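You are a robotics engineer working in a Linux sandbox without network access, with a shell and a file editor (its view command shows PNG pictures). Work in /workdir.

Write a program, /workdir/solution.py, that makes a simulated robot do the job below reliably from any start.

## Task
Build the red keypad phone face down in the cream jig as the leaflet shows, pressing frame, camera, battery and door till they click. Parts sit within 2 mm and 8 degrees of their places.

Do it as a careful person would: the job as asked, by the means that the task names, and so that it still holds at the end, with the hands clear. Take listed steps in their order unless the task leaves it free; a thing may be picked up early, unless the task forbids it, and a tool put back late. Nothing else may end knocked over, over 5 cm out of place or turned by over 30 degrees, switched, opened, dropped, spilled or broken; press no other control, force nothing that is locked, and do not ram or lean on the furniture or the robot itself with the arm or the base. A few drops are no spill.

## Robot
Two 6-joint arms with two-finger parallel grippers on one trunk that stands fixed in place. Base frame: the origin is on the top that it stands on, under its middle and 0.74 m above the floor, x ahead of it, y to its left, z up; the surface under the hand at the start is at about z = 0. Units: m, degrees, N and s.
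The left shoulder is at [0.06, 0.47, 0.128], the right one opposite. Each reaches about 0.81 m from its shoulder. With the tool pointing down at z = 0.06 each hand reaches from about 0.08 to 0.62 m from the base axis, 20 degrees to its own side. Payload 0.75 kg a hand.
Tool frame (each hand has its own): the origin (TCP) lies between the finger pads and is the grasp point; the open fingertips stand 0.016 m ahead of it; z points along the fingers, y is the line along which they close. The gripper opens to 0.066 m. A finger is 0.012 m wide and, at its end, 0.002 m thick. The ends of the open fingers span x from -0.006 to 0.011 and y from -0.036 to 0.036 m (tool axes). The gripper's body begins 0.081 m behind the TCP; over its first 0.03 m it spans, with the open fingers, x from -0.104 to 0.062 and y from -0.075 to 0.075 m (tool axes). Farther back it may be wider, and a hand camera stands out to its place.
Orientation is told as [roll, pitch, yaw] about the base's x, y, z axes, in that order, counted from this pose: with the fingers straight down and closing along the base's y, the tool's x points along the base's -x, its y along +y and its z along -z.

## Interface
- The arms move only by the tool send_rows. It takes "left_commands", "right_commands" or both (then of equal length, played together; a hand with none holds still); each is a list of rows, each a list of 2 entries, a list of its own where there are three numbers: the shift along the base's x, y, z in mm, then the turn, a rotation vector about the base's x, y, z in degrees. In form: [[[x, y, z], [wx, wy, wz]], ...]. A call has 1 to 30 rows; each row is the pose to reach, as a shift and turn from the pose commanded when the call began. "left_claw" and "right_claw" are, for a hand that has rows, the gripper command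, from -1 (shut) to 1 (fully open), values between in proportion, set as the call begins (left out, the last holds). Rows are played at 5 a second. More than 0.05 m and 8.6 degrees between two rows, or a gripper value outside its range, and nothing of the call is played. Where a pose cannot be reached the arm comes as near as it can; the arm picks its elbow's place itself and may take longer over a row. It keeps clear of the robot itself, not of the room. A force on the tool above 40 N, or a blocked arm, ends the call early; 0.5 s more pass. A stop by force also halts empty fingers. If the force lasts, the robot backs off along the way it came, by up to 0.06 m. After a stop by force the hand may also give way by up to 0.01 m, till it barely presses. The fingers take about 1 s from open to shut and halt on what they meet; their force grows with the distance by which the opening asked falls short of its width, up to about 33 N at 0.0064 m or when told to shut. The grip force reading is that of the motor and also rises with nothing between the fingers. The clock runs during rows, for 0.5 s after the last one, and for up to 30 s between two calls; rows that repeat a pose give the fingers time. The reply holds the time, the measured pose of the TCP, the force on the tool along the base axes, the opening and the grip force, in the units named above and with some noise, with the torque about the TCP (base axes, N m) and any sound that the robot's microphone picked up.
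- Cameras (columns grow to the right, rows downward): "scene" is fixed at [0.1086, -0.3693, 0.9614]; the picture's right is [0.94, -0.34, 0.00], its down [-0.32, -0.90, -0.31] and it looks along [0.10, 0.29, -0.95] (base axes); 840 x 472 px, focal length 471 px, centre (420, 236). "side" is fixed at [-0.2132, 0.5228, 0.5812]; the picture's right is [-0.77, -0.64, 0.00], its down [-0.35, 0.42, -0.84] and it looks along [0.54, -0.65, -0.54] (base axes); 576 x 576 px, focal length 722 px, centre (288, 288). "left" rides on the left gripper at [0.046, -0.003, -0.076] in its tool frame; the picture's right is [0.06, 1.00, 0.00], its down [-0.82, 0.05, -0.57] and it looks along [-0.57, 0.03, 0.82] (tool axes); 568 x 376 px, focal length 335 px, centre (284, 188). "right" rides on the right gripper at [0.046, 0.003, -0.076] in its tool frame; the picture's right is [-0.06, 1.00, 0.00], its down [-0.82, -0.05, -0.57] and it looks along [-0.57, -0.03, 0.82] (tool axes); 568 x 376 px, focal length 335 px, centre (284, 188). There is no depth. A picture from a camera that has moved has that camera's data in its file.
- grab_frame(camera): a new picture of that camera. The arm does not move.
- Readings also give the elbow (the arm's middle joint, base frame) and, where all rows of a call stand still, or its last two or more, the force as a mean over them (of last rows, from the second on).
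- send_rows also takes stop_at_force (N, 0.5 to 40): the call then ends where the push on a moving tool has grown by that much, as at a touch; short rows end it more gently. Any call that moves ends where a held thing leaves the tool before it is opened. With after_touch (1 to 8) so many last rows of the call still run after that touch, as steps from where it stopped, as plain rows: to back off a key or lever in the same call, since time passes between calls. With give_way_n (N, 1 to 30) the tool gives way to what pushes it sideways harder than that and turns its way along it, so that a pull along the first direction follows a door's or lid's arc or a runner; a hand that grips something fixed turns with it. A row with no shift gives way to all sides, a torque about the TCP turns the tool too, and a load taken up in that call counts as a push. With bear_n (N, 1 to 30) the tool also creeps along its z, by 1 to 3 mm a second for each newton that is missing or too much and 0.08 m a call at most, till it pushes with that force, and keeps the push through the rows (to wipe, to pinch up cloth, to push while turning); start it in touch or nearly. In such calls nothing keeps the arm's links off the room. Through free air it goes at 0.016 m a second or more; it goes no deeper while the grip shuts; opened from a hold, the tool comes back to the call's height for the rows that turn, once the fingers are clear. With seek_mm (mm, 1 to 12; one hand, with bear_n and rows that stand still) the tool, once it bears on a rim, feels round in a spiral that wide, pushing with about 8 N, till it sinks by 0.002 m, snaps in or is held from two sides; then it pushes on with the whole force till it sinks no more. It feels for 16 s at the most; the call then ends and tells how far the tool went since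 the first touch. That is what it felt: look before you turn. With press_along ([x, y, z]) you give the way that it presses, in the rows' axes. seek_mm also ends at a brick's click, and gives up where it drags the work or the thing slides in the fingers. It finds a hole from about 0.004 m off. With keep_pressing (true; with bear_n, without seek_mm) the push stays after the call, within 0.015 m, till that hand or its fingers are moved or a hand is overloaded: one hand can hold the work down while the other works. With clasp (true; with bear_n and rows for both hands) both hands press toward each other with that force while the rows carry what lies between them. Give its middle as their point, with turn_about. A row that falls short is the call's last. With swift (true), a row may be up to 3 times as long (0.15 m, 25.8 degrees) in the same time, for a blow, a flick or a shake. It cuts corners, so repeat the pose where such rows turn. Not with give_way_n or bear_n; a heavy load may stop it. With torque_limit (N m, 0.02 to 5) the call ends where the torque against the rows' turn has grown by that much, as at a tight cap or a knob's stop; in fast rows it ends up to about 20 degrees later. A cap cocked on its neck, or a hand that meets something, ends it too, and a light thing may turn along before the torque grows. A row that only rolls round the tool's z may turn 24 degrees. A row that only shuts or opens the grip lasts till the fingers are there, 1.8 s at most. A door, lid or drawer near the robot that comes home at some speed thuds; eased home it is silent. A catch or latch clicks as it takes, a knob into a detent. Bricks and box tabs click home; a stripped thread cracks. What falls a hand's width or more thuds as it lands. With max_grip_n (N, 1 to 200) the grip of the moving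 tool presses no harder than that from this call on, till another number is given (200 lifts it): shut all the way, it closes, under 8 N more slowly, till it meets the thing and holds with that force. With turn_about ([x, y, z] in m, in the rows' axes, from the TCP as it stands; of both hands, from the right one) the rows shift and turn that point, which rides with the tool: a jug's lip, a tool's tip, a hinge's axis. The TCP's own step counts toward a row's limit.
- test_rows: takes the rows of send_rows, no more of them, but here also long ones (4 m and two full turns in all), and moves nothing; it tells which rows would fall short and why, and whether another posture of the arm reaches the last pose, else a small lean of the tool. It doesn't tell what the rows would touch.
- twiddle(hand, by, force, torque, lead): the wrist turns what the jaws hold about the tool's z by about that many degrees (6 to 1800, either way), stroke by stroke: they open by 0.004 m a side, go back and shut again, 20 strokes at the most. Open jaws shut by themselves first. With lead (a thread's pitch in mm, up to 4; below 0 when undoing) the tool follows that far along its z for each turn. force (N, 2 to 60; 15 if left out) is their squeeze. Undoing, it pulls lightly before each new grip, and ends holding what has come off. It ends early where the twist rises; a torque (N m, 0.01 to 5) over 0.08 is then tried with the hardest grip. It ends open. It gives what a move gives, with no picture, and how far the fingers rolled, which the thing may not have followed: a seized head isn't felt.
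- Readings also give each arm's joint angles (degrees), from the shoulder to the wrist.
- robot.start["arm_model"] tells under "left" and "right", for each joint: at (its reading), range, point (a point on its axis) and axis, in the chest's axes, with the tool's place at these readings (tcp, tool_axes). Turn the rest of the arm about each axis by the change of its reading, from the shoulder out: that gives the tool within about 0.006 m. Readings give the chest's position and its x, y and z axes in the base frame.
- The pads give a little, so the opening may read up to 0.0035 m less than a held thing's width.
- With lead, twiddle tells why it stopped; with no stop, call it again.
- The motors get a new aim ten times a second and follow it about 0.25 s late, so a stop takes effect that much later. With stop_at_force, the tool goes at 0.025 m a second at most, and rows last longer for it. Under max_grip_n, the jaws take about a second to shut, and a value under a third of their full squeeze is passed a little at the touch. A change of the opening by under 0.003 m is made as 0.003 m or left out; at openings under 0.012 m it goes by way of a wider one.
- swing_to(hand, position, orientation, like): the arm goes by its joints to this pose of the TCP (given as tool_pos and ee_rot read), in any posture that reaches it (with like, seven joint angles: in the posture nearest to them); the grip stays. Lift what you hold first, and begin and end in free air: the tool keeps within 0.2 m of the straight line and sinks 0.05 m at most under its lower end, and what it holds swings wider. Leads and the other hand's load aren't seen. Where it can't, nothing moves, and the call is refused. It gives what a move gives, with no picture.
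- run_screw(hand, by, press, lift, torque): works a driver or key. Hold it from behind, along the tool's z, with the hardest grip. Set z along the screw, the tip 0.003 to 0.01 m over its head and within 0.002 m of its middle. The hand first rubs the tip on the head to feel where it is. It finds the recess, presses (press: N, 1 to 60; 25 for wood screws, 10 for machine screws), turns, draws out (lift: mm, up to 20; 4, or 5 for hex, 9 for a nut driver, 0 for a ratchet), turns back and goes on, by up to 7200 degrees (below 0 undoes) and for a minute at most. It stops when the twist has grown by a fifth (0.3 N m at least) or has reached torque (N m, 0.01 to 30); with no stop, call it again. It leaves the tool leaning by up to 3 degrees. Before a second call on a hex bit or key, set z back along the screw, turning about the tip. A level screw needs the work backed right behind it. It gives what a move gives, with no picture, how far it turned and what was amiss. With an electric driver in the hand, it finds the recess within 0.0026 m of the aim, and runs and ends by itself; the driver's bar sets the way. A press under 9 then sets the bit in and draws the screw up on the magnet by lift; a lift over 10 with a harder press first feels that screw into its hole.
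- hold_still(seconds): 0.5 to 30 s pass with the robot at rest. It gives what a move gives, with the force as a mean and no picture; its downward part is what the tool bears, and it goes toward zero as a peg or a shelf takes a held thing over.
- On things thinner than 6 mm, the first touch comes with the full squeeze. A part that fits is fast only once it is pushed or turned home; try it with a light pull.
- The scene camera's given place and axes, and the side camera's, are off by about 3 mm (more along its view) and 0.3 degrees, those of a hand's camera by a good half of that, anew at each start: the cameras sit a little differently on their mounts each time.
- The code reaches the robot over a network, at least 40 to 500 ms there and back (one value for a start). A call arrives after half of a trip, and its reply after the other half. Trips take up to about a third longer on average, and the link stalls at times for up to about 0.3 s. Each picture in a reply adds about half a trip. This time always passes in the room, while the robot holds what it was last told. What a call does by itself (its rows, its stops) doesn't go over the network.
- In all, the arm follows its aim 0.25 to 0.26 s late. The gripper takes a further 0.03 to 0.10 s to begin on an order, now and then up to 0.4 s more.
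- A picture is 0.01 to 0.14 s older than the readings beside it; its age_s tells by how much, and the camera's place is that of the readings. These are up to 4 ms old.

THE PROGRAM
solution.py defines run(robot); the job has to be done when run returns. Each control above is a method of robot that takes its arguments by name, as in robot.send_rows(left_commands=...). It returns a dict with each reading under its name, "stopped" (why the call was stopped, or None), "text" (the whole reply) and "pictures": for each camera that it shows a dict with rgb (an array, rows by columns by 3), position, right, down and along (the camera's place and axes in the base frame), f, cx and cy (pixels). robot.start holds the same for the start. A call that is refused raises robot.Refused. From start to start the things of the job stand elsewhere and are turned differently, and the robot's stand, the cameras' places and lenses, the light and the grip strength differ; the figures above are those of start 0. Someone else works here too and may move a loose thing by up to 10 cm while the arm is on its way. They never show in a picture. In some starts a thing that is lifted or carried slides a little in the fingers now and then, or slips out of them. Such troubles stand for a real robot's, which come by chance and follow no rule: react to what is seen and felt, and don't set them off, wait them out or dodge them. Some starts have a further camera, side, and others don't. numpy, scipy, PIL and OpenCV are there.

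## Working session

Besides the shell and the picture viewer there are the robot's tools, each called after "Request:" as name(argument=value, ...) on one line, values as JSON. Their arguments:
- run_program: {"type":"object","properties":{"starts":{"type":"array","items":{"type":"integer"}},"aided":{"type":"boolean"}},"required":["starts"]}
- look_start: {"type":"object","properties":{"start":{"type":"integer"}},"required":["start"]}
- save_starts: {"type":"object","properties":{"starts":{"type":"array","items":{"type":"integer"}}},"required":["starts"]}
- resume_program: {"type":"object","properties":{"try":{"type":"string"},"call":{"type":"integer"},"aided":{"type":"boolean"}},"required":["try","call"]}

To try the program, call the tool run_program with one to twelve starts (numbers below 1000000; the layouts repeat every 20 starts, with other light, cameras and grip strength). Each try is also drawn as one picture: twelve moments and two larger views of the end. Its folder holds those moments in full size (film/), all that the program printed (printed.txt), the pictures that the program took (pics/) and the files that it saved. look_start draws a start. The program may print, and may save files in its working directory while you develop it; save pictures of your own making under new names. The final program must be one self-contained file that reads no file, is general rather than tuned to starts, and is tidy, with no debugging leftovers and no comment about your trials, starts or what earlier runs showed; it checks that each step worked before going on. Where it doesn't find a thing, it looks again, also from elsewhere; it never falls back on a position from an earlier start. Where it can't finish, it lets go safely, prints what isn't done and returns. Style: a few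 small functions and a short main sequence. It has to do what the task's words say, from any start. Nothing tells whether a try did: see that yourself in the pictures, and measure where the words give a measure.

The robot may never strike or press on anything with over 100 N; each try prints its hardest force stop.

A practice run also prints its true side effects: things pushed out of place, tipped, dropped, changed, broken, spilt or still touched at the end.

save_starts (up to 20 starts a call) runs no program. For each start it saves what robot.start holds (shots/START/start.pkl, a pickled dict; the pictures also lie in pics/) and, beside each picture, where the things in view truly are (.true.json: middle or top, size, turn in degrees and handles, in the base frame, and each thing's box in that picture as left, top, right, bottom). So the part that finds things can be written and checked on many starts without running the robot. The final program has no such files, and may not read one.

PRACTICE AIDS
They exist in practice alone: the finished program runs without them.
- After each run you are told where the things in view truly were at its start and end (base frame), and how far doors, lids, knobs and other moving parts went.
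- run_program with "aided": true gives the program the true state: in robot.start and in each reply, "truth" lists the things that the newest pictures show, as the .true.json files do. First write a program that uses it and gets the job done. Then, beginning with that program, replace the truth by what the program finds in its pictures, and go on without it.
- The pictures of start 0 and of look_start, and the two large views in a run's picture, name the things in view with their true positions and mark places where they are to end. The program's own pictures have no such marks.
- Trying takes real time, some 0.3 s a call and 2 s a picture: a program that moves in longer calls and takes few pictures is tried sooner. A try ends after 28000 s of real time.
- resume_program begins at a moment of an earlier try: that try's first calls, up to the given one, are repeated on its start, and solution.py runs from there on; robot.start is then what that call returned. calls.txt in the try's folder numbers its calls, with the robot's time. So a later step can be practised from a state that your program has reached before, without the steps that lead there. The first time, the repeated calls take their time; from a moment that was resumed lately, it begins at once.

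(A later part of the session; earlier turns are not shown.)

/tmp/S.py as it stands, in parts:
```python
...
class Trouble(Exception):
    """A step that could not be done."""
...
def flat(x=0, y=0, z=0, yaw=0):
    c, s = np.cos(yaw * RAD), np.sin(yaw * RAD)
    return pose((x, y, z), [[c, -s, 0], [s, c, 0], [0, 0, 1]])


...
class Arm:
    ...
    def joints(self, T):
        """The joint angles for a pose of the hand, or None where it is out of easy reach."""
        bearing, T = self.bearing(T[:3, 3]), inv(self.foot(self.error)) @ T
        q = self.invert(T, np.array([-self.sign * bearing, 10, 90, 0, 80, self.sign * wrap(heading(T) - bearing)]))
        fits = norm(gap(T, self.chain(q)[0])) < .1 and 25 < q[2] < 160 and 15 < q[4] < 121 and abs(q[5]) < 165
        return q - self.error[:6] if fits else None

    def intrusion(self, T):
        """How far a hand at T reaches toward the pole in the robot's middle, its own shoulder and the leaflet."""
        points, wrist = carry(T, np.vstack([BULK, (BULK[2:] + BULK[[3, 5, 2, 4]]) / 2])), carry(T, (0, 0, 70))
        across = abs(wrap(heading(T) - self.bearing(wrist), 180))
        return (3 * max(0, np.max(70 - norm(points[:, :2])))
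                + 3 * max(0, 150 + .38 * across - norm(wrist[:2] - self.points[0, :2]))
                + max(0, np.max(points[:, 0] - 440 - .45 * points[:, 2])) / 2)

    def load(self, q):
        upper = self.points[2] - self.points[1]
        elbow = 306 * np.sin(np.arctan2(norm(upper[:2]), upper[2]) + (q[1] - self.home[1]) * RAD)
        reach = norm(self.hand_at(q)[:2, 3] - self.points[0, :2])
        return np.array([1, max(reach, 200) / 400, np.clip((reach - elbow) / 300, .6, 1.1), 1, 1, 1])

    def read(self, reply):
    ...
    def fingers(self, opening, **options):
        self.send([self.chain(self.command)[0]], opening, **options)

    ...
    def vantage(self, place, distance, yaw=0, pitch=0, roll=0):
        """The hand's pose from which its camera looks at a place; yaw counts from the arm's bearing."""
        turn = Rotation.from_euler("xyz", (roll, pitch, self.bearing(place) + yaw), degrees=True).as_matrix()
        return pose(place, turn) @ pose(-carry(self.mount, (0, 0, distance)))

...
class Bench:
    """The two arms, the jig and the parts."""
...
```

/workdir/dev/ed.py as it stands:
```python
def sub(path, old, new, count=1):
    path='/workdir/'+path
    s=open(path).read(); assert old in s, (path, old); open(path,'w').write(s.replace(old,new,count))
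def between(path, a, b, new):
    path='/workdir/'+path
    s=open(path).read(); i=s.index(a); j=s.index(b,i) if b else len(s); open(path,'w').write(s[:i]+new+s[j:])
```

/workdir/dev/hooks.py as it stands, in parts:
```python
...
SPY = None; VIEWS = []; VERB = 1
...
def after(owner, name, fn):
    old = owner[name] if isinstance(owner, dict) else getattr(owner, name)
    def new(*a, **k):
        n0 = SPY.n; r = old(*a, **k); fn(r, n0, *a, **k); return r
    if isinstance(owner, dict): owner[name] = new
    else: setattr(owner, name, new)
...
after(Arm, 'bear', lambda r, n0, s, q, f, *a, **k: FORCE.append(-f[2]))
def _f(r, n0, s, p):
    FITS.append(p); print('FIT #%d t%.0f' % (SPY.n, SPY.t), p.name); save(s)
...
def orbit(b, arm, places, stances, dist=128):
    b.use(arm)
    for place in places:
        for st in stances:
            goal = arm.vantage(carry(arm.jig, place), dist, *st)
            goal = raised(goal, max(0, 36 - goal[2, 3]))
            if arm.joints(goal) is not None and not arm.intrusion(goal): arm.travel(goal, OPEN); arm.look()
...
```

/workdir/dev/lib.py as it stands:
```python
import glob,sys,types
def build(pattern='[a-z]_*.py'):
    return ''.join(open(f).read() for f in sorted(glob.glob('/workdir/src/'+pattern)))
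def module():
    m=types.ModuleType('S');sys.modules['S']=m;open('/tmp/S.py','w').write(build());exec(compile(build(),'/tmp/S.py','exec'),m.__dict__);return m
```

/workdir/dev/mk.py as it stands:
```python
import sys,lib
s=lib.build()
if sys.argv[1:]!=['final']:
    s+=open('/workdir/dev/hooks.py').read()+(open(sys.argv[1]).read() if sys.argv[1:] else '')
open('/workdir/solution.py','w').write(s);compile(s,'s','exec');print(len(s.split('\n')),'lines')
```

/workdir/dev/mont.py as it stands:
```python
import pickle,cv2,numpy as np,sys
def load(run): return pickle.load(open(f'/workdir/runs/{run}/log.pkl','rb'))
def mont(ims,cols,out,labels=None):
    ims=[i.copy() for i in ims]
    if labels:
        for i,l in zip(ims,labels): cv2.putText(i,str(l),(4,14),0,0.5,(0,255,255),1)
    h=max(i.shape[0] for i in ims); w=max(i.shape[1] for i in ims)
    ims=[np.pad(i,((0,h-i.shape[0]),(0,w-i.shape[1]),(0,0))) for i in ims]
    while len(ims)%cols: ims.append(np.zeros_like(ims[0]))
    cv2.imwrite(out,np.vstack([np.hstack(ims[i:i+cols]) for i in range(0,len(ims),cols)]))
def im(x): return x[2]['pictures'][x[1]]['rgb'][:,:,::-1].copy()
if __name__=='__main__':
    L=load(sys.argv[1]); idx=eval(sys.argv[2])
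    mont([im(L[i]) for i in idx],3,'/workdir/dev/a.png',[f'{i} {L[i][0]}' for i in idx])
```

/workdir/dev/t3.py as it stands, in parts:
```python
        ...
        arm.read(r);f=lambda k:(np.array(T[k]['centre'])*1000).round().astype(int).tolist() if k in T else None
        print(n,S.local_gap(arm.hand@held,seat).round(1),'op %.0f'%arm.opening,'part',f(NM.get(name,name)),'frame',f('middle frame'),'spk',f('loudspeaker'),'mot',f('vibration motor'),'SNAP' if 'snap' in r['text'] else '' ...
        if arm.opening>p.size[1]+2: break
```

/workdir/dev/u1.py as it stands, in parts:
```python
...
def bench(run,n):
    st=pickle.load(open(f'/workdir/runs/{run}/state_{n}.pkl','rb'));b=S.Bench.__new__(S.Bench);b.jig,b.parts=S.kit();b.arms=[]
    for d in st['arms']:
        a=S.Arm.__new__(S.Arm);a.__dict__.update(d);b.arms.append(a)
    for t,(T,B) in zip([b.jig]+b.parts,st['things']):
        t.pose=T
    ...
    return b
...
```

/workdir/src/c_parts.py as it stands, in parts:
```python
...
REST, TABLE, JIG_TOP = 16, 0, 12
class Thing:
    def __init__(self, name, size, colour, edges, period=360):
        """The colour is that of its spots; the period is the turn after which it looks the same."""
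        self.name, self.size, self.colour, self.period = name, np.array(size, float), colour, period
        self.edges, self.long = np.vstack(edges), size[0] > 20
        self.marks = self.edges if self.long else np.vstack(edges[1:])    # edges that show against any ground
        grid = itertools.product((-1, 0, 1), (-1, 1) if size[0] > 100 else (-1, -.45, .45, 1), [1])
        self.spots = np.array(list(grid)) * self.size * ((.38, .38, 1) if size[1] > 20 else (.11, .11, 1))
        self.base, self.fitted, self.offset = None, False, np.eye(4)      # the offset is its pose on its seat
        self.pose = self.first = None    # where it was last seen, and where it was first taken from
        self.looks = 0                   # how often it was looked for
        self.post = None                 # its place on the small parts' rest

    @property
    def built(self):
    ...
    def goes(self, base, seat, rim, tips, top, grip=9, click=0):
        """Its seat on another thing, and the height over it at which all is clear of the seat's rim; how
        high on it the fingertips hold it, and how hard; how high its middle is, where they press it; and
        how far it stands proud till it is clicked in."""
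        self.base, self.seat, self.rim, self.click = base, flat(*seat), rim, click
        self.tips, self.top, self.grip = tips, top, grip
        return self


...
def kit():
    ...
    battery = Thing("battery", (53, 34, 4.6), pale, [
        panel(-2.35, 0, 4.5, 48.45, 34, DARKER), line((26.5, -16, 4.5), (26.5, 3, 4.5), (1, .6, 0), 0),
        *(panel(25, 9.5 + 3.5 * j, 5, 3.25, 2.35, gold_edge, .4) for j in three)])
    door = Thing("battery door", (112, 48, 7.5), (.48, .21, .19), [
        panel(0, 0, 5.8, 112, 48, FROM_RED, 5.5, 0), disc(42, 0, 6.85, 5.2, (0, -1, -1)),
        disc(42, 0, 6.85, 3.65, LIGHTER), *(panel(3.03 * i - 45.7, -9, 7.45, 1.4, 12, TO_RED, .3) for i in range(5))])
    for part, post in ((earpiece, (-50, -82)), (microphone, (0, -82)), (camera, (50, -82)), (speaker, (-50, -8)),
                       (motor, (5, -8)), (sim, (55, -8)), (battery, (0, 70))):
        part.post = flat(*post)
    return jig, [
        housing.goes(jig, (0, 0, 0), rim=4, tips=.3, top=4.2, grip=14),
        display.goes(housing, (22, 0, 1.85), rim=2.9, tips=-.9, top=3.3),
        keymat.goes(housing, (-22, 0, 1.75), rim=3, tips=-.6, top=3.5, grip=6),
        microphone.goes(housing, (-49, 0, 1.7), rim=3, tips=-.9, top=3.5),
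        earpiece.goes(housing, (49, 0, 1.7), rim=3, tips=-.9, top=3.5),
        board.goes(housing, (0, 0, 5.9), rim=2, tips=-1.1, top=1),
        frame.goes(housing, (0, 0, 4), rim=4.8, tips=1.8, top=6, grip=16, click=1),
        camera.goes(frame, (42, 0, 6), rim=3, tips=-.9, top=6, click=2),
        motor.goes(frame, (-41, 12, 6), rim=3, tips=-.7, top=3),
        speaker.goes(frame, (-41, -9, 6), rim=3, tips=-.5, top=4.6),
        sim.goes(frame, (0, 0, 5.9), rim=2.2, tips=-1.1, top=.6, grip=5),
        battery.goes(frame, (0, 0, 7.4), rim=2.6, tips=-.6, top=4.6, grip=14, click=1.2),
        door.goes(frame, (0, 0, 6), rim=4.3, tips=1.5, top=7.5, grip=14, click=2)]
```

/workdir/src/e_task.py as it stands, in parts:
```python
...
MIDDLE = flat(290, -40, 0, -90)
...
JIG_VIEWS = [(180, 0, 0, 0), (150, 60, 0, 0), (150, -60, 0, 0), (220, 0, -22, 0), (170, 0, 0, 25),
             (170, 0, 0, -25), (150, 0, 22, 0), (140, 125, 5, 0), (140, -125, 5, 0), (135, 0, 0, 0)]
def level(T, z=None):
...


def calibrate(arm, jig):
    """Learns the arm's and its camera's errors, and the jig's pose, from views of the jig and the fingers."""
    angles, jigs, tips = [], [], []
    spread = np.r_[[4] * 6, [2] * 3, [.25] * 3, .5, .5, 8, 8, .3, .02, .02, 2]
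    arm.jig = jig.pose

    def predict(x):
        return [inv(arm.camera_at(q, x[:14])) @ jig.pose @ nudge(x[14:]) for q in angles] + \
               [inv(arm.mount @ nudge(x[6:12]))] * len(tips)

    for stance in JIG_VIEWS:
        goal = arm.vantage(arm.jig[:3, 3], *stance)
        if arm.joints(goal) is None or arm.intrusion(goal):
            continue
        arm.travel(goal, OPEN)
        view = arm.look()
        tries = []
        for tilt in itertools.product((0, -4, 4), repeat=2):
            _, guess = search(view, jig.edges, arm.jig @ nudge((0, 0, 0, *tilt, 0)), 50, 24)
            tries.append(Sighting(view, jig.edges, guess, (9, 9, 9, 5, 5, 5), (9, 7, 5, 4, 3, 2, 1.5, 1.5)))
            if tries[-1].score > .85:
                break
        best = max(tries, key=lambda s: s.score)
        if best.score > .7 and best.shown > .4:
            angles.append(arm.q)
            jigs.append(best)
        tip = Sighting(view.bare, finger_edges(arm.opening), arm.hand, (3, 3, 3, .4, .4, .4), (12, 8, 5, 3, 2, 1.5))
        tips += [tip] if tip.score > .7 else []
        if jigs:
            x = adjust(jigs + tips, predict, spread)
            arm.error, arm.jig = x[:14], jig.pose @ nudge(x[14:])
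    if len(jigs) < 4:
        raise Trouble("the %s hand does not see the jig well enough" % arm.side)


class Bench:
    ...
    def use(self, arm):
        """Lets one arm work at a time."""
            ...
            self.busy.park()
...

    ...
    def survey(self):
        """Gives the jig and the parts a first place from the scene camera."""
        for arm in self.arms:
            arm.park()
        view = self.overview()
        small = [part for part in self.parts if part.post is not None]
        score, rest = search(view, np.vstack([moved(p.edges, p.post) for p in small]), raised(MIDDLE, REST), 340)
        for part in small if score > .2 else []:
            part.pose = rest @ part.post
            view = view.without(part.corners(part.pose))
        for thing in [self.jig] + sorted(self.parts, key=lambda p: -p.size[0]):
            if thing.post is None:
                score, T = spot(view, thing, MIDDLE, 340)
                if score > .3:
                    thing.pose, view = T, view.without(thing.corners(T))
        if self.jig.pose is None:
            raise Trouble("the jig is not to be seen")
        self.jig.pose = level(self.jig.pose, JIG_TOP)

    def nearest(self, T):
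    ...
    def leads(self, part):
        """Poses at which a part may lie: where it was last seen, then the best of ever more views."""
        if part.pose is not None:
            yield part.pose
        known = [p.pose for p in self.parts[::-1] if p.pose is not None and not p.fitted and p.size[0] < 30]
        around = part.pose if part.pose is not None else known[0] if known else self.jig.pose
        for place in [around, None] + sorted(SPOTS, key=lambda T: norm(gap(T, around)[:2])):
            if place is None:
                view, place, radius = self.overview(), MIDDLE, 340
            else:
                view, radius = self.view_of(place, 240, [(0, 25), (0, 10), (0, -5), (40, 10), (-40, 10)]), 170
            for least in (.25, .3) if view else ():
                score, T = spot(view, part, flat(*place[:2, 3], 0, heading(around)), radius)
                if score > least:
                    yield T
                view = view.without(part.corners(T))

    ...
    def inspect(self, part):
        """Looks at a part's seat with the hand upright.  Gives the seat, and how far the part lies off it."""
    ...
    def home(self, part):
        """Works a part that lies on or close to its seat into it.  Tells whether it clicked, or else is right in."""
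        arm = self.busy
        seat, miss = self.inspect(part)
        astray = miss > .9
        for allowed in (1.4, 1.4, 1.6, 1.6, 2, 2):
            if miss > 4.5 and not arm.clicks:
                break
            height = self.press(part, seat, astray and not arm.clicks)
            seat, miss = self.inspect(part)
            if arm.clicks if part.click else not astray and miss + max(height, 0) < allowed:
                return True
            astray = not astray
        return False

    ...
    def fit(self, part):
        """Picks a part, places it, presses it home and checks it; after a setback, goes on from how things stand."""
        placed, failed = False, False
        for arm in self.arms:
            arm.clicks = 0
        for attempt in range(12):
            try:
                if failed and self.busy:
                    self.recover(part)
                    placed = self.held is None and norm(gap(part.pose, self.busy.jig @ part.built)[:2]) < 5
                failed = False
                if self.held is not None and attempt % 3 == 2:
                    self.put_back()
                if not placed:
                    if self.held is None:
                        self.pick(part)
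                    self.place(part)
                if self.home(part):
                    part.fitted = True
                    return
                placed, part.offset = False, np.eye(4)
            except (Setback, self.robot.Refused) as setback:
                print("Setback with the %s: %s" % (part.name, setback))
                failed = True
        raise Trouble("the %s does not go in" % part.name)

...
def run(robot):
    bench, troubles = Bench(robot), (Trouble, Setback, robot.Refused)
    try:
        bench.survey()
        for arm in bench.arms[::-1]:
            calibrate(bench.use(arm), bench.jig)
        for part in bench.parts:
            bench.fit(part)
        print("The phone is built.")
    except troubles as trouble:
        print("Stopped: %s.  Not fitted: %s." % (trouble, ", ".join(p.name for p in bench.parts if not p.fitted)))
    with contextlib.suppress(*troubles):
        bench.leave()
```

View /workdir/dev/a.png

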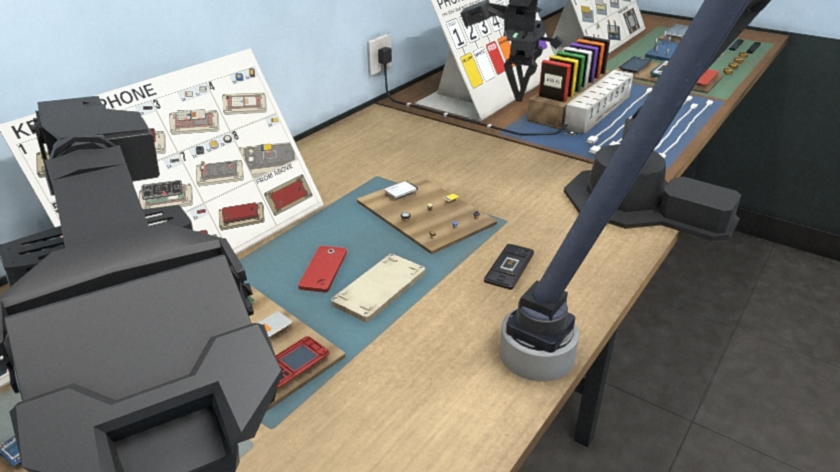

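```bash
cd /workdir/dev; python - <<'EOF'
from off import *
for s in range(20):
    st=pickle.load(open(f'/workdir/shots/{s}/start.pkl','rb'));p=st['pictures']['scene'];print(s,np.round(p['position'],2),np.round(p['along'],2),'f %.0f'%p['f'],list(st['pictures']))
EOF
grep -h survey ../runs/04[0-3]*/printed.txt ../runs/039*/printed.txt | cut -c1-100; ls -d ../runs/04[0-3]* ../runs/039* | xargs -n1 basename | tr '\n' ' '
```

```text
0 [ 0.11 -0.37  0.96] [ 0.1   0.29 -0.95] f 471 ['scene', 'right', 'left', 'side']
1 [-0.18  0.29  1.27] [ 0.32 -0.22 -0.92] f 648 ['scene', 'right', 'left', 'side']
2 [-0.03 -0.22  0.98] [ 0.23  0.22 -0.95] f 441 ['scene', 'right', 'left', 'side']
3 [-0.06  0.27  1.06] [ 0.32 -0.23 -0.92] f 580 ['scene', 'right', 'left', 'side']
4 [ 0.04 -0.35  0.96] [ 0.14  0.33 -0.93] f 648 ['scene', 'right', 'left', 'side']
5 [-0.01  0.18  0.9 ] [ 0.28 -0.2  -0.94] f 479 ['scene', 'right', 'left', 'side']
6 [ 0.01 -0.23  0.97] [ 0.13  0.23 -0.96] f 598 ['scene', 'right', 'left', 'side']
7 [-0.06  0.16  1.3 ] [ 0.2  -0.16 -0.97] f 648 ['scene', 'right', 'left', 'side']
8 [-0.14 -0.25  0.99] [ 0.37  0.13 -0.92] f 533 ['scene', 'right', 'left', 'side']
9 [ 0.02 -0.18  0.99] [ 0.17  0.14 -0.98] f 455 ['scene', 'right', 'left', 'side']
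10 [0.12 0.01 0.98] [ 0.06  0.02 -1.  ] f 578 ['scene', 'right', 'left', 'side']
11 [-0.05  0.06  0.98] [ 0.32 -0.11 -0.94] f 614 ['scene', 'right', 'left', 'side']
12 [-0.02 -0.22  0.96] [ 0.23  0.17 -0.96] f 596 ['scene', 'right', 'left', 'side']
13 [-0.09 -0.13  0.97] [ 0.32  0.13 -0.94] f 546 ['scene', 'right', 'left', 'side']
14 [-0.25  0.61  0.61] [ 0.48 -0.69 -0.54] f 648 ['scene', 'right', 'left', 'side']
15 [-0.05  0.11  1.  ] [ 0.25 -0.13 -0.96] f 524 ['scene', 'right', 'left', 'side']
16 [ 0.08 -0.03  0.97] [ 0.21  0.   -0.98] f 560 ['scene', 'right', 'left', 'side']
17 [-0.12 -0.07  0.98] [ 0.34  0.07 -0.94] f 517 ['scene', 'right', 'left', 'side']
18 [ 0.   -0.24  1.03] [ 0.26  0.14 -0.96] f 490 ['scene', 'right', 'left', 'side']
19 [ 0.05 -0.25  1.  ] [ 0.14  0.32 -0.94] f 554 ['scene', 'right', 'left', 'side']
survey []
survey []
survey []
survey ['keymat', 'circuit board', 'battery door']
survey []
survey []
survey []
survey []
survey []
survey []
survey []
survey []
survey []
survey []
039_start12 039_start16 039_start18 039_start3 039_start8 039_start9 040_start3 040_start8 041_start3 041_start8 042_start12 042_start3 043_start10 043_start11 043_start13 043_start14 043_start15 043_start17 043_start19 043_start21 
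```

```bash
cd /workdir/dev; cat > t5.py <<'EOF'
# per placing: lowest height while held, and the phone's shift (from the 'base' estimate) before/after
import subprocess,sys,re
name=sys.argv[1]
src=open('t3.py').read().replace("'frame',f('middle frame'),'spk',f('loudspeaker'),'mot',f('vibration motor')","'h',f('front housing'),'b',f('keypad circuit board'),'d',f('display module'),'k',f('rubber keymat')")
exec(src)
EOF
python t5.py camera 043_start{10,11,13,14,15} 039_start{9,16} | sed 's/  */ /g; s/op 9 //; s/,//g' | grep -v seen | cut -c1-130; python t5.py "middle frame" 043_start{17,10} 039_start8 | sed 's/  */ /g; s/op 47 //; s/,//g' | grep -v seen | cut -c1-130
```

```text
== 043_start10 right
314 [-0.6 0.7 7.2 0.1 0.2 0.1] op 8 part [260 -31 32] h [260 11 16] b [259 11 18] d [259 -11 15] k [260 33 15] 
315 [-0.1 0.4 3. 0.1 0. 0. ] op 8 part [260 -32 28] h [260 10 16] b [259 10 18] d [259 -12 15] k [260 32 15] 
316 [ 0.3 -1.1 3.8 -0. -0.1 0.1] op 8 part [259 -32 28] h [260 10 16] b [259 10 18] d [259 -12 15] k [260 32 15] 
317 [0. 0.4 3.7 0.1 0. 0.2] op 8 part [260 -32 28] h [260 10 16] b [259 10 18] d [259 -12 15] k [260 32 15] 
318 [ 0.5 0.1 3.9 0. -0.1 0.1] op 8 part [260 -33 29] h [260 10 16] b [259 10 18] d [259 -12 15] k [260 32 15] 
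319 [-0. 0.1 4. 0.1 -0. 0.1] op 8 part [260 -32 29] h [260 10 16] b [259 10 18] d [259 -12 15] k [260 32 15] 
321 [ 0. -0.7 4.3 -0.1 0. 0. ] op 14 part [260 -32 26] h [260 10 16] b [259 10 18] d [259 -12 15] k [260 32 15] 
== 043_start11 right
321 [-1.1 -1.1 8. 0. 0. 0.6] op 8 part [258 -82 32] h [260 -40 16] b [260 -40 18] d [260 -62 15] k [259 -18 15] 
322 [-0.1 0.5 8.1 0. 0. 0.4] op 8 part [260 -82 32] h [260 -40 16] b [260 -40 18] d [260 -62 15] k [259 -18 15] 
323 [ 0.2 -0.3 3.3 -0.1 -0.2 0.4] op 8 part [259 -83 28] h [260 -40 16] b [260 -40 18] d [260 -62 15] k [259 -18 15] 
324 [-0.6 0.1 3.3 0. -0. 0.4] op 8 part [259 -82 28] h [260 -40 16] b [260 -40 18] d [260 -62 15] k [259 -18 15] 
325 [ 0.6 0.4 3.4 -0.1 -0.2 0.4] op 8 part [260 -83 28] h [260 -40 16] b [260 -40 18] d [260 -62 15] k [259 -18 15] 
326 [ 0.1 0.2 3.5 -0.1 -0.2 0.4] op 8 part [259 -83 28] h [260 -40 16] b [260 -40 18] d [260 -62 15] k [259 -18 15] 
328 [ 0.2 -0.2 3.6 -0.2 -0.2 0.2] op 14 part [259 -82 26] h [260 -40 16] b [260 -40 18] d [260 -62 15] k [259 -18 15] 
== 043_start13 right
352 [ 0.2 -1.9 5.4 -0.2 -0.3 0.3] op 8 part [257 -33 30] h [260 10 16] b [259 9 18] d [259 -13 15] k [259 32 15] 
353 [-0.5 0.6 5.6 -0. 0.1 0.1] op 8 part [260 -32 30] h [260 10 16] b [259 9 18] d [259 -13 15] k [259 32 15] 
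354 [-1.4 -0.3 2.9 0. 0. -0.1] op 8 part [259 -31 27] h [260 10 16] b [259 10 18] d [259 -11 15] k [259 33 15] 
355 [ 0.1 -0.2 3.1 -0.2 -0.3 0.2] op 8 part [259 -32 27] h [260 10 16] b [259 10 18] d [259 -12 15] k [259 32 15] 
357 [-0.8 0.1 2.9 -0.1 0. 0.2] op 14 part [259 -32 26] h [260 10 16] b [259 10 18] d [259 -12 15] k [259 32 15] 
== 043_start14 right
482 [-1.2 -0.7 7.4 0.1 0.2 0.1] part [259 -32 33] h [260 10 16] b [259 9 18] d [259 -12 15] k [259 32 15] 
483 [ 2.1 1.2 7.9 -0.2 -0.3 -0. ] part [261 -35 33] h [260 10 16] b [259 9 18] d [259 -12 15] k [259 32 15] 
484 [ 0.7 0.4 6.1 -0.1 -0.2 -0.1] part [261 -33 32] h [260 10 16] b [259 9 18] d [259 -12 15] k [259 32 15] 
485 [ 0.2 0.1 4.3 0. 0. -0.2] part [260 -33 30] h [260 10 16] b [259 9 18] d [259 -12 15] k [259 32 15] 
487 [ 0.3 0.1 4.5 0. 0. -0.2] op 14 part [260 -32 26] h [260 10 16] b [259 9 18] d [259 -12 15] k [259 32 15] 
== 043_start15 right
340 [-0.5 -0.1 6.3 -0. 0. 0.1] op 8 part [260 -31 31] h [260 10 16] b [260 10 18] d [259 -12 15] k [259 32 15] 
341 [-0. 0.2 3.7 0. 0.1 0. ] op 8 part [260 -32 28] h [260 10 16] b [260 10 18] d [259 -12 15] k [259 32 15] 
343 [ 0.6 0.4 3.7 0. -0.1 0.1] op 14 part [260 -32 26] h [260 10 16] b [260 10 18] d [259 -12 15] k [259 32 15] 
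== 039_start9 right
323 [ 1.6 -0.6 5.2 -0.1 -0.4 0. ] op 8 part [259 -33 30] h [260 10 16] b [260 10 18] d [259 -12 15] k [259 32 15] 
324 [ 0.8 -0.3 6.6 -0.1 -0.4 0.1] op 8 part [260 -32 31] h [260 10 16] b [260 10 18] d [259 -12 15] k [259 32 15] 
325 [ 0.3 -0.1 2.8 -0. -0.3 0.1] op 8 part [260 -32 27] h [260 10 16] b [260 11 18] d [260 -11 15] k [260 33 15] 
326 [ 0.5 -0.1 4.6 -0. -0.2 0.1] op 8 part [260 -32 29] h [260 10 16] b [260 10 18] d [259 -12 15] k [260 32 15] 
327 [-0.3 0.3 4.7 0.1 -0.1 0.1] op 8 part [260 -31 29] h [260 10 16] b [260 10 18] d [259 -12 15] k [260 32 15] 
329 [-0.1 0.2 2.7 0.1 -0.1 0.1] op 8 part [260 -32 27] h [260 10 16] b [260 11 18] d [260 -11 15] k [260 32 15] 
330 [ 0.9 -0.2 3.1 -0. -0.4 0.1] op 8 part [260 -33 28] h [260 10 16] b [260 10 18] d [260 -12 15] k [259 32 15] 
331 [ 0.2 0.3 3.3 0.1 -0.1 0.1] op 8 part [260 -32 28] h [260 10 16] b [260 10 18] d [260 -12 15] k [259 32 15] 
332 [ 0. -1.3 3.5 -0. -0.3 0.1] op 8 part [259 -32 28] h [260 10 16] b [260 10 18] d [260 -12 15] k [259 32 15] 
333 [ 1.2 0.9 3.4 -0. -0.3 0.1] op 8 part [261 -33 28] h [260 10 16] b [260 10 18] d [260 -12 15] k [259 32 15] 
334 [ 0.4 -0.6 3.8 -0. -0.3 0.1] op 8 part [259 -32 28] h [260 10 16] b [260 10 18] d [260 -12 15] k [259 32 15] 
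335 [ 0.3 0.1 3.9 -0. -0.2 0.1] op 8 part [260 -32 28] h [260 10 16] b [260 10 18] d [260 -12 15] k [259 32 15] 
337 [-0.2 -0.1 4.1 -0. -0.1 0.1] op 14 part [260 -32 26] h [260 10 16] b [260 10 18] d [260 -12 15] k [259 32 15] 
== 039_start16 right
336 [-1.1 -0.1 7.4 0.2 0.1 0.1] op 8 part [260 -81 32] h [260 -40 16] b [259 -40 18] d [259 -63 15] k [260 -18 15] 
337 [-0.3 -0.5 7.5 0.1 -0. 0.2] op 8 part [259 -82 32] h [260 -40 16] b [259 -40 18] d [259 -63 15] k [260 -18 15] 
338 [-0.2 -0.3 3.1 0.1 0. 0.1] op 8 part [259 -82 27] h [260 -40 16] b [259 -39 18] d [260 -61 15] k [260 -17 15] 
339 [0. 0.1 3.2 0.1 0. 0.1] op 8 part [260 -82 28] h [260 -40 16] b [259 -39 18] d [260 -61 15] k [260 -17 15] 
341 [-0.2 -0.2 3.3 0. 0.1 0. ] op 14 part [260 -81 26] h [260 -40 16] b [259 -39 18] d [260 -61 15] k [260 -17 15] 
== 043_start17 right
313 [-1. 1.3 6.5 0.2 0.1 0.2] part [261 11 27] h [260 10 16] b [260 10 18] d [260 -13 15] k [259 31 15] 
314 [-0.3 0.7 2.6 -0. -0.3 0.1] part [260 10 23] h [260 10 16] b [261 11 18] d [261 -11 15] k [260 32 15] 
315 [-0.4 0.5 6.2 0. -0.1 0.1] part [260 10 26] h [260 10 16] b [261 10 18] d [261 -12 15] k [260 32 15] 
316 [ 0.3 -0.3 3.5 0. -0.2 0.1] part [260 10 24] h [260 10 16] b [261 10 18] d [261 -12 15] k [260 32 15] 
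317 [ 0.1 -0.1 4.5 0. -0.2 0.1] part [260 10 25] h [260 10 16] b [261 10 18] d [261 -12 15] k [260 32 15] 
319 [-0.8 -0.4 2.3 0.1 0.9 0.3] part [259 11 22] h [260 10 16] b [259 11 18] d [260 -11 15] k [259 33 15] 
320 [ 0.9 0.5 3.6 -0.1 0.9 0.3] part [260 9 24] h [260 10 16] b [259 10 18] d [260 -12 15] k [259 32 15] 
321 [-1.7 -0.2 7.1 0.2 1.3 0.2] part [260 11 27] h [260 10 16] b [259 9 20] d [260 -12 15] k [259 32 15] 
322 [-0.2 -0.2 2.9 0. 0.9 0.1] part [260 10 23] h [260 10 16] b [260 11 18] d [260 -11 15] k [260 33 15] 
323 [ 0.9 0. 3.3 -0. 0.6 0.1] part [260 9 23] h [260 10 16] b [260 10 18] d [260 -12 15] k [259 32 15] 
324 [-0.7 -0.2 5.3 0.1 1.1 -0. ] part [259 11 26] h [260 10 16] b [260 10 18] d [260 -12 15] k [259 32 15] 
325 [-0.5 -0.2 5.4 0.1 1. 0.1] part [260 10 26] h [260 10 16] b [260 10 18] d [260 -12 15] k [259 32 15] 
327 [-0.4 0.4 2.4 0.3 2.8 0.1] part [260 10 23] h [260 10 16] b [260 10 18] d [259 -11 15] k [259 32 15] 
328 [ 0.9 -0.3 4. 0.2 2.8 -0. ] part [260 9 24] h [260 10 16] b [260 10 18] d [259 -12 15] k [259 32 15] 
329 [-0.5 0.4 4.1 0.5 3.2 0. ] part [260 10 25] h [260 10 16] b [260 10 18] d [259 -12 15] k [259 32 15] 
330 [ 0. 0.2 4.1 0.4 3. -0. ] part [260 10 25] h [260 10 16] b [260 10 18] d [259 -12 15] k [259 32 15] 
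331 [-0.4 0.4 4.2 0.4 3.2 -0. ] part [260 10 25] h [260 10 16] b [260 10 18] d [259 -12 15] k [259 32 15] 
332 [-0.2 -0.2 4.6 0.3 3.1 -0.1] part [259 10 25] h [260 10 16] b [260 10 18] d [259 -12 15] k [259 32 15] 
334 [0.6 1.8 4.7 0.4 3.1 0.1] part [261 9 25] h [260 10 16] b [260 10 18] d [259 -12 15] k [259 32 15] 
335 [-0.8 -0.4 4.9 0.4 3.2 -0. ] part [259 11 25] h [260 10 16] b [260 10 18] d [259 -12 15] k [259 32 15] 
336 [-0.4 1.7 4.7 0.5 3.3 0.1] part [261 10 25] h [260 10 16] b [260 10 18] d [259 -12 15] k [259 32 15] 
337 [-0.5 -0.1 4.7 0.4 3.1 -0. ] part [260 10 25] h [260 10 16] b [260 10 18] d [259 -12 15] k [259 32 15] 
338 [-0.7 0.3 4.7 0.4 3.2 0.1] part [260 10 25] h [260 10 16] b [260 10 18] d [259 -12 15] k [259 32 15] 
340 [-0.7 -1.1 4.8 0.1 3.2 0.1] op 53 part [260 10 21] h [260 10 16] b [260 10 18] d [259 -12 15] k [259 32 15] 
== 043_start10 left
277 [ 0.6 1.1 9.4 0.2 -0.3 -0.3] part [261 9 29] h [260 10 16] b [260 10 18] d [260 -11 15] k [260 33 15] 
278 [-1.7 0.4 6.8 0. 0.1 -0.3] part [260 12 27] h [260 10 16] b [260 10 18] d [260 -11 15] k [260 33 15] 
279 [-0.8 0.6 6.8 0.1 -0.1 -0.3] part [260 11 27] h [260 10 16] b [260 10 18] d [260 -11 15] k [260 33 15] 
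280 [-0.9 0.6 6.8 0. 0. 0. ] part [260 11 27] h [260 10 16] b [260 10 18] d [260 -11 15] k [260 33 15] 
281 [1.1 0.4 4.5 0. 0. 0. ] part [260 9 25] h [260 10 16] b [260 10 18] d [260 -11 15] k [260 33 15] 
282 [-0. -0.2 4.7 -0.1 0.3 -0. ] part [259 10 25] h [260 10 16] b [260 10 18] d [260 -11 15] k [260 33 15] 
284 [ 0.2 -0.2 5. -0.1 0.3 -0. ] op 53 part [260 10 21] h [260 10 16] b [260 10 18] d [260 -11 15] k [260 33 15] 
== 039_start8 right
337 [-1.1 -0.1 9.4 0.1 0.1 0.3] part [260 -89 29] h [260 -90 16] b [259 -91 18] d [259 -113 15] k [260 -68 15] 
338 [ 0.1 1. 7.4 -0. -0.2 0. ] part [261 -90 27] h [260 -90 16] b [259 -91 18] d [259 -113 15] k [260 -68 15] 
339 [-0.1 0.7 7.5 -0. -0.1 -0.2] part [260 -90 27] h [260 -90 16] b [259 -91 18] d [259 -113 15] k [260 -68 15] 
340 [-1.3 0.3 4. 0.1 0.1 -0.2] part [260 -89 24] h [260 -90 16] b [259 -91 18] d [259 -113 15] k [260 -68 15] 
341 [-0.4 -0.1 4.9 -0.1 -0.2 -0.2] part [260 -90 25] h [260 -90 16] b [259 -91 18] d [259 -113 15] k [260 -68 15] 
342 [-0.1 -0.2 5.1 -0.1 -0.3 -0.2] part [260 -91 25] h [260 -90 16] b [259 -91 18] d [259 -113 15] k [260 -68 15] 
343 [ 0.3 1. 5.3 -0.1 -0.3 -0.2] part [261 -91 25] h [260 -90 16] b [259 -91 18] d [259 -113 15] k [260 -68 15] 
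344 [-0.1 -0.5 5.5 -0.2 -0.4 -0.2] part [259 -90 25] h [260 -90 16] b [259 -91 18] d [259 -113 15] k [260 -68 15] 
345 [-0.1 0.9 5.7 -0.1 -0.2 -0.2] part [261 -90 25] h [260 -90 16] b [259 -91 18] d [259 -113 15] k [260 -68 15] 
346 [-0.1 0.2 4.5 -0.1 -0.2 -0.2] part [260 -91 24] h [260 -90 16] b [259 -91 18] d [259 -113 15] k [260 -68 15] 
347 [-0. 0.2 4.6 -0.1 -0.2 -0.2] part [260 -91 24] h [260 -90 16] b [259 -91 18] d [259 -113 15] k [260 -68 15] 
348 [-0. -0.1 4.8 -0.1 -0.2 -0.2] part [260 -91 25] h [260 -90 16] b [259 -91 18] d [259 -113 15] k [260 -68 15] 
349 [-0. -0.1 4.9 -0.1 -0.2 0.1] part [260 -91 25] h [260 -90 16] b [259 -91 18] d [259 -113 15] k [260 -68 15] 
351 [-1.5 -0.4 4.9 0.1 0.1 0.1] part [259 -89 25] h [260 -90 16] b [259 -91 18] d [259 -113 15] k [260 -68 15] 
352 [-0.6 0.8 4.9 0.1 0. 0.1] part [261 -90 25] h [260 -90 16] b [259 -91 18] d [259 -113 15] k [260 -68 15] 
353 [-1.3 -0. 4.6 0.1 0.1 0.1] part [260 -89 25] h [260 -90 16] b [259 -91 18] d [259 -113 15] k [260 -68 15] 
354 [-0.8 0.3 4.7 0. -0. 0.1] part [260 -90 25] h [260 -90 16] b [259 -91 18] d [259 -113 15] k [260 -68 15] 
355 [-0.2 -0.7 4.9 -0.1 -0.3 0. ] part [259 -90 25] h [260 -90 16] b [259 -91 18] d [259 -113 15] k [260 -68 15] 
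356 [ 0.2 0.2 5. -0.1 -0.2 0.1] part [260 -91 25] h [260 -90 16] b [259 -91 18] d [259 -113 15] k [260 -68 15] 
357 [ 0. 0.3 5.2 -0.1 -0.2 0.1] part [260 -90 25] h [260 -90 16] b [259 -91 18] d [259 -113 15] k [260 -68 15] 
358 [-0.8 0.6 5.1 0. -0. 0. ] part [260 -90 25] h [260 -90 16] b [259 -91 18] d [259 -113 15] k [260 -68 15] 
359 [-0.5 0.4 5.2 -0. -0.1 0.1] part [260 -90 25] h [260 -90 16] b [259 -91 18] d [259 -113 15] k [260 -68 15] 
360 [-0.9 -0.6 5.5 -0. -0.1 0.1] part [259 -89 25] h [260 -90 16] b [259 -91 18] d [259 -113 15] k [260 -68 15] 
361 [-0.8 -0.1 5.6 -0. -0.1 0.1] part [260 -90 25] h [260 -90 16] b [259 -91 18] d [259 -113 15] k [260 -68 15] 
363 [-1.4 0.5 3.4 0. -0. 0.2] part [260 -89 23] h [260 -90 16] b [259 -91 18] d [259 -113 15] k [260 -68 15] 
364 [-0.3 -0.2 3.6 -0.1 -0.3 0.2] part [260 -90 23] h [260 -90 16] b [259 -91 18] d [259 -113 15] k [260 -68 15] 
366 [-0.9 -0.7 3.7 0.2 1. 0.2] part [259 -90 24] h [260 -90 16] b [259 -89 18] d [259 -111 15] k [260 -67 15] 
367 [-0.9 0.4 6.7 0.3 1.4 0.2] part [260 -90 27] h [260 -90 16] b [259 -89 18] d [259 -111 15] k [260 -67 15] 
368 [-0.1 -0.6 3.5 0.3 1.2 0.1] part [259 -90 24] h [260 -90 16] b [259 -89 18] d [259 -111 15] k [260 -67 15] 
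369 [-2. 1.4 6.4 0.4 1.5 0.1] part [261 -88 26] h [260 -90 16] b [259 -90 18] d [259 -111 15] k [260 -67 15] 
370 [ 1. -0.4 3.8 0.2 1.1 0.2] part [260 -92 24] h [260 -90 16] b [259 -90 18] d [259 -111 15] k [260 -67 15] 
371 [-0.7 -0.3 5.1 0.3 1.3 0.1] part [260 -90 25] h [260 -90 16] b [259 -90 18] d [259 -111 15] k [260 -67 15] 
373 [0.3 1.1 5.1 0.3 1.2 0.1] part [261 -91 25] h [260 -90 16] b [259 -90 18] d [259 -111 15] k [260 -67 15] 
374 [-0.2 0.4 5.2 0.3 1.2 0.1] part [260 -90 25] h [260 -90 16] b [259 -90 18] d [259 -111 15] k [260 -67 15] 
375 [-0.4 0.4 5.4 0.3 1.2 0.1] part [260 -90 25] h [260 -90 16] b [259 -90 18] d [259 -111 15] k [260 -67 15] 
```

```bash
cd /workdir/dev; cat x9.py; cp -r ../src ../src_old4; python - <<'EOF'
from ed import *
c='src/c_parts.py';e='src/e_task.py'
sub(c,"        self.post = None                 # its place on the small parts' rest\n","        self.post = None                 # its place on the small parts' rest\n        self.hides = ()                  # the loose parts that it covers\n")
sub(c,'''        """Its seat on another thing, and the height over it at which all is clear of the seat's rim; how
        high on it the fingertips hold it, and how hard; how high its middle is, where they press it; and
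        how far it stands proud till it is clicked in."""''','''        """Its seat on another thing, and the height over it at which all is clear of the seat's rim and
        catches; how high on it the fingertips hold it, and how hard; how high its middle is, where they
        press it; and how far it stands proud till it is clicked in."""''')
sub(c,"        part.post = flat(*post)\n","        part.post = flat(*post)\n    board.hides, door.hides = (display, keymat, microphone), (motor, speaker)\n")
sub(c,"rim=4.8,","rim=7,");sub(c,"rim=2.6,","rim=7,");sub(c,"rim=4.3,","rim=7,")
sub(e,"        astray = miss > .9\n","        astray = miss > (1.5 if part.click else .9)\n")
sub(e,'''        """Picks a part, places it, presses it home and checks it; after a setback, goes on from how things stand."""
        placed, failed = False, False
''','''        """Picks a part, places it, presses it home and checks it; after a setback, goes on from how things stand.
        A part that was fitted before is only looked at, if it still lies right."""
        placed, failed = part.fitted, False
''')
sub(e,'''                failed = False
                if self.held is not None and attempt % 3 == 2:''','''                if part.fitted and self.inspect(part)[1] < 1.4:
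                    return
                part.fitted = failed = False
                if self.held is not None and attempt % 3 == 2:''')
sub(e,'''        for part in bench.parts:
            bench.fit(part)
''','''        for part in bench.parts:
            for step in (*part.hides, part):
                bench.fit(step)
''')
sub(e,'''        for arm in bench.arms[::-1]:
            calibrate(bench.use(arm), bench.jig)
''','''        bench.find_jig()
''')
sub(e,'''        if self.jig.pose is None:
            raise Trouble("the jig is not to be seen")
        self.jig.pose = level(self.jig.pose, JIG_TOP)
''','''
    def find_jig(self):
        for lead in self.leads(self.jig):
            self.jig.pose = level(lead, JIG_TOP)
            if all(calibrate(self.use(arm), self.jig) for arm in self.arms[::-1]):
                return
        raise Trouble("the jig is not to be found")
''')
sub(e,"known[0] if known else self.jig.pose","known[0] if known else MIDDLE")
sub(e,'''    """Learns the arm's and its camera's errors, and the jig's pose, from views of the jig and the fingers."""''','''    """Learns the arm's and its camera's errors, and the jig's pose, from views of the jig and the fingers.
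    Tells whether the jig was seen well enough."""''')
sub(e,'''    for stance in JIG_VIEWS:
        goal = arm.vantage(arm.jig[:3, 3], *stance)
        if arm.joints(goal) is None or arm.intrusion(goal):
            continue
''','''    for rank, stance in enumerate(JIG_VIEWS):
        goal = arm.vantage(arm.jig[:3, 3], *stance)
        if arm.joints(goal) is None or arm.intrusion(goal) or rank > 3 and not jigs:
            continue
''')
sub(e,'''    if len(jigs) < 4:
        raise Trouble("the %s hand does not see the jig well enough" % arm.side)
''','''    return len(jigs) >= 4
''')
EOF
sed -i 's/^def _f(r, n0, s, p):/def _f(r, n0, s, p):\n    if p in FITS: return print("RECHECK #%d" % SPY.n, p.name)/' hooks.py; grep -n -A3 "^def _f" hooks.py
```

```text
VERB=0
RNG=np.random.default_rng(SEED); OFF={}
_over=Bench.over
def over(s,p,seat):
    if p.name not in OFF:
        a=RNG.uniform(0,7); OFF[p.name]=flat(*(RNG.uniform(1.4,2.6)*np.array([np.cos(a),np.sin(a)]))); print('OFF',p.name,OFF[p.name][:2,3])
    return _over(s,p,seat@OFF[p.name])
Bench.over=over
after(Bench,'place',lambda r,n0,s,p: OFF.__setitem__(p.name,np.eye(4)))
def main(robot):
    b = restore(robot, '/workdir/runs/%s/state_%d.pkl' % (RUN, BASE))
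    for a in b.arms: a.play=np.clip(a.play,PLAY-.25,PLAY+.25)
    for p in b.parts:
        if not p.fitted: b.fit(p)
    b.use(None)
54:def _f(r, n0, s, p):
55-    if p in FITS: return print("RECHECK #%d" % SPY.n, p.name)
56-    FITS.append(p); print('FIT #%d t%.0f' % (SPY.n, SPY.t), p.name); save(s)
57-after(Bench, 'fit', _f)
```

```bash
cd /workdir/dev; cat > x10.py <<'EOF'
VERB = 1
after(Bench, 'survey', lambda r, n0, s: print('survey', [p.name for p in s.parts if p.pose is None]))
_leave = Bench.leave
def leave(s):
    if all(p.fitted for p in s.parts):
        print('ORBIT #%d' % SPY.n)
        orbit(s, s.busy, [(0, 0, 15)], [(0, 0), (60, 0), (-60, 0), (120, 0), (-120, 0), (0, 20), (0, -20), (90, 20), (-90, 20)], 150)
    _leave(s)
Bench.leave = leave
EOF
python mk.py x10.py
```

```text
1280 lines
```

Request:
run_program(starts=[31,39,33,22], aided=true)

```text
start 31: the program ran to its end; ended at 1070 s after 610 calls; force stops 0; side effects: none; picture: runs/044_start31/film.png
truly, at the start (base frame, m): front housing middle [0.27, 0.159, 0.02], turned -92.0 degrees; rubber keymat middle [0.349, 0.194, 0.018], turned -92.0 degrees; display module middle [0.347, 0.118, 0.018], turned -92.0 degrees; earpiece middle [0.277, -0.206, 0.018], turned -92.0 degrees; keypad circuit board middle [0.428, 0.154, 0.017], turned -92.0 degrees; loudspeaker middle [0.351, -0.209, 0.018], turned -92.0 degrees; vibration motor middle [0.349, -0.264, 0.018], turned -92.0 degrees; sim card middle [0.347, -0.314, 0.016], turned -92.0 degrees; middle frame middle [0.154, -0.162, 0.005], turned 123.0 degrees; camera module middle [0.274, -0.306, 0.019], turned -92.0 degrees; keypad battery middle [0.427, -0.262, 0.019], turned -92.0 degrees; battery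 door middle [0.352, -0.101, 0.004], turned 136.0 degrees; housing parts rest middle [0.35, 0.157, 0.008], turned -92.0 degrees; small parts rest middle [0.357, -0.259, 0.008], turned -92.0 degrees; keypad phone leaflet middle [0.587, 0.036, 0.133], turned -90.0 degrees; torch module middle [0.29, 0.315, 0.014], turned -90.0 degrees
truly, at the end (base frame, m): front housing middle [0.26, -0.04, 0.016], turned -90.0 degrees; rubber keymat middle [0.259, -0.019, 0.015], turned -90.0 degrees; display module middle [0.259, -0.063, 0.015], turned -90.0 degrees; earpiece middle [0.259, -0.09, 0.015], turned -90.0 degrees; keypad circuit board middle [0.259, -0.041, 0.018], turned -90.0 degrees; loudspeaker middle [0.25, 0.0, 0.024], turned -91.0 degrees; vibration motor middle [0.272, 0.0, 0.023], turned -91.0 degrees; sim card middle [0.259, -0.041, 0.022], turned -90.0 degrees; middle frame middle [0.26, -0.04, 0.02], turned -90.0 degrees; camera module middle [0.26, -0.082, 0.024], turned -90.0 degrees; keypad battery middle [0.26, -0.04, 0.025], turned -90.0 degrees; battery door middle [0.26, -0.04, 0.025], turned -90.0 degrees; spring plate middle [0.24, 0.41, 0.018], turned -90.0 degrees; copper contact plate middle [0.318, 0.41, 0.021], turned -90.0 degrees; charge indicator middle [0.235, 0.315, 0.014], turned -90.0 degrees; torch module middle [0.29, 0.315, 0.014], turned -90.0 degrees

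start 39: the program ran to its end; ended at 982 s after 626 calls; force stops 0; side effects: none; picture: runs/044_start39/film.png
truly, at the start (base frame, m): front housing middle [0.212, 0.222, 0.02], turned -88.0 degrees; rubber keymat middle [0.289, 0.262, 0.018], turned -88.0 degrees; display module middle [0.291, 0.186, 0.018], turned -88.0 degrees; keypad circuit board middle [0.37, 0.227, 0.017], turned -88.0 degrees; loudspeaker middle [0.21, -0.145, 0.018], turned -88.0 degrees; sim card middle [0.213, -0.25, 0.016], turned -88.0 degrees; middle frame middle [0.125, 0.023, 0.005], turned 60.0 degrees; camera module middle [0.139, -0.247, 0.019], turned -88.0 degrees; keypad battery middle [0.289, -0.192, 0.019], turned -88.0 degrees; battery door middle [0.362, -0.04, 0.004], turned -129.0 degrees; small parts rest middle [0.219, -0.194, 0.008], turned -88.0 degrees; housing parts rest middle [0.292, 0.225, 0.008], turned -88.0 degrees; keypad phone leaflet middle [0.564, 0.121, 0.133], turned -90.0 degrees; button cap middle [0.34, 0.365, 0.015], turned -90.0 degrees; torch module middle [0.29, 0.365, 0.014], turned -90.0 degrees; port cover middle [0.395, 0.365, 0.02], turned -90.0 degrees
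truly, at the end (base frame, m): front housing middle [0.26, 0.01, 0.016], turned -90.0 degrees; rubber keymat middle [0.26, 0.032, 0.015], turned -90.0 degrees; display module middle [0.26, -0.012, 0.015], turned -90.0 degrees; keypad circuit board middle [0.26, 0.01, 0.018], turned -90.0 degrees; loudspeaker middle [0.251, 0.05, 0.024], turned -90.0 degrees; vibration motor middle [0.272, 0.05, 0.023], turned -90.0 degrees; sim card middle [0.26, 0.01, 0.022], turned -90.0 degrees; middle frame middle [0.26, 0.01, 0.02], turned -90.0 degrees; keypad battery middle [0.26, 0.01, 0.025], turned -90.0 degrees; battery door middle [0.26, 0.01, 0.025], turned -90.0 degrees; charge indicator middle [0.235, 0.365, 0.014], turned -90.0 degrees; torch module middle [0.29, 0.365, 0.014], turned -90.0 degrees; spring plate middle [0.24, 0.46, 0.018], turned -90.0 degrees; button cap middle [0.34, 0.365, 0.015], turned -90.0 degrees; copper contact plate middle [0.318, 0.46, 0.021], turned -90.0 degrees; circuit parts rest middle [0.318, 0.425, 0.008], turned -90.0 degrees

start 33: the program ran to its end; ended at 1551 s after 1000 calls; force stops 0; side effects: none; picture: runs/044_start33/film.png
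truly, at the start (base frame, m): front housing middle [0.131, 0.231, 0.02], turned -89.0 degrees; rubber keymat middle [0.208, 0.27, 0.018], turned -89.0 degrees; display module middle [0.209, 0.194, 0.018], turned -89.0 degrees; earpiece middle [0.186, -0.144, 0.018], turned -84.0 degrees; keypad circuit board middle [0.289, 0.235, 0.017], turned -89.0 degrees; loudspeaker middle [0.259, -0.136, 0.018], turned -84.0 degrees; vibration motor middle [0.265, -0.191, 0.018], turned -84.0 degrees; sim card middle [0.27, -0.241, 0.016], turned -84.0 degrees; middle frame middle [0.339, -0.014, 0.005], turned -95.0 degrees; camera module middle [0.196, -0.243, 0.019], turned -84.0 degrees; keypad battery middle [0.342, -0.178, 0.019], turned -84.0 degrees; battery door middle [0.426, -0.01, 0.004], turned -88.0 degrees; small parts rest middle [0.272, -0.185, 0.008], turned -84.0 degrees; housing parts rest middle [0.211, 0.233, 0.008], turned -89.0 degrees; button cap middle [0.34, 0.365, 0.015], turned -90.0 degrees; torch module middle [0.29, 0.365, 0.014], turned -90.0 degrees
truly, at the end (base frame, m): front housing middle [0.26, 0.01, 0.016], turned -90.0 degrees; rubber keymat middle [0.26, 0.033, 0.015], turned -90.0 degrees; display module middle [0.26, -0.011, 0.015], turned -90.0 degrees; keypad circuit board middle [0.259, 0.011, 0.018], turned -90.0 degrees; loudspeaker middle [0.25, 0.052, 0.024], turned -90.0 degrees; sim card middle [0.259, 0.011, 0.022], turned -90.0 degrees; middle frame middle [0.26, 0.01, 0.02], turned -90.0 degrees; camera module middle [0.26, -0.032, 0.024], turned -89.0 degrees; keypad battery middle [0.26, 0.01, 0.025], turned -90.0 degrees; battery door middle [0.26, 0.01, 0.025], turned -90.0 degrees; charge indicator middle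 [0.235, 0.365, 0.014], turned -90.0 degrees; torch module middle [0.29, 0.365, 0.014], turned -90.0 degrees; spring plate middle [0.24, 0.46, 0.018], turned -90.0 degrees; copper contact plate middle [0.318, 0.46, 0.021], turned -90.0 degrees; button cap middle [0.34, 0.365, 0.015], turned -90.0 degrees; circuit parts rest middle [0.318, 0.425, 0.008], turned -90.0 degrees

start 22: the program ran to its end; ended at 1383 s after 774 calls; force stops 0; side effects: none; picture: runs/044_start22/film.png
truly, at the start (base frame, m): front housing middle [0.307, 0.204, 0.02], turned -90.0 degrees; rubber keymat middle [0.385, 0.242, 0.018], turned -90.0 degrees; display module middle [0.386, 0.166, 0.018], turned -90.0 degrees; earpiece middle [0.14, -0.218, 0.018], turned -65.0 degrees; microphone middle [0.161, -0.263, 0.018], turned -65.0 degrees; keypad circuit board middle [0.465, 0.206, 0.017], turned -90.0 degrees; loudspeaker middle [0.207, -0.187, 0.018], turned -65.0 degrees; vibration motor middle [0.23, -0.236, 0.018], turned -65.0 degrees; sim card middle [0.251, -0.282, 0.016], turned -65.0 degrees; middle frame middle [0.182, -0.022, 0.005], turned 76.0 degrees; camera module middle [0.182, -0.309, 0.019], turned -65.0 degrees; keypad battery middle [0.298, -0.199, 0.019], turned -65.0 degrees; battery door middle [0.367, 0.013, 0.004], turned 82.0 degrees; small parts rest middle [0.235, -0.229, 0.008], turned -65.0 degrees; housing parts rest middle [0.387, 0.205, 0.008], turned -90.0 degrees; keypad phone leaflet middle [0.614, 0.046, 0.133], turned -90.0 degrees
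truly, at the end (base frame, m): front housing middle [0.26, 0.01, 0.016], turned -90.0 degrees; rubber keymat middle [0.259, 0.032, 0.015], turned -90.0 degrees; display module middle [0.259, -0.011, 0.015], turned -90.0 degrees; earpiece middle [0.259, -0.039, 0.015], turned -90.0 degrees; microphone middle [0.259, 0.059, 0.015], turned -90.0 degrees; keypad circuit board middle [0.26, 0.011, 0.018], turned -90.0 degrees; loudspeaker middle [0.25, 0.051, 0.024], turned -90.0 degrees; vibration motor middle [0.272, 0.051, 0.023], turned -90.0 degrees; sim card middle [0.26, 0.01, 0.022], turned -89.0 degrees; middle frame middle [0.26, 0.01, 0.02], turned -90.0 degrees; camera module middle [0.26, -0.032, 0.024], turned -90.0 degrees; keypad battery middle [0.26, 0.01, 0.025], turned -90.0 degrees; battery door middle [0.26, 0.01, 0.025], turned -90.0 degrees; charge indicator middle [0.235, 0.365, 0.014], turned -90.0 degrees; torch module middle [0.29, 0.365, 0.014], turned -90.0 degrees; spring plate middle [0.24, 0.46, 0.018], turned -90.0 degrees
```

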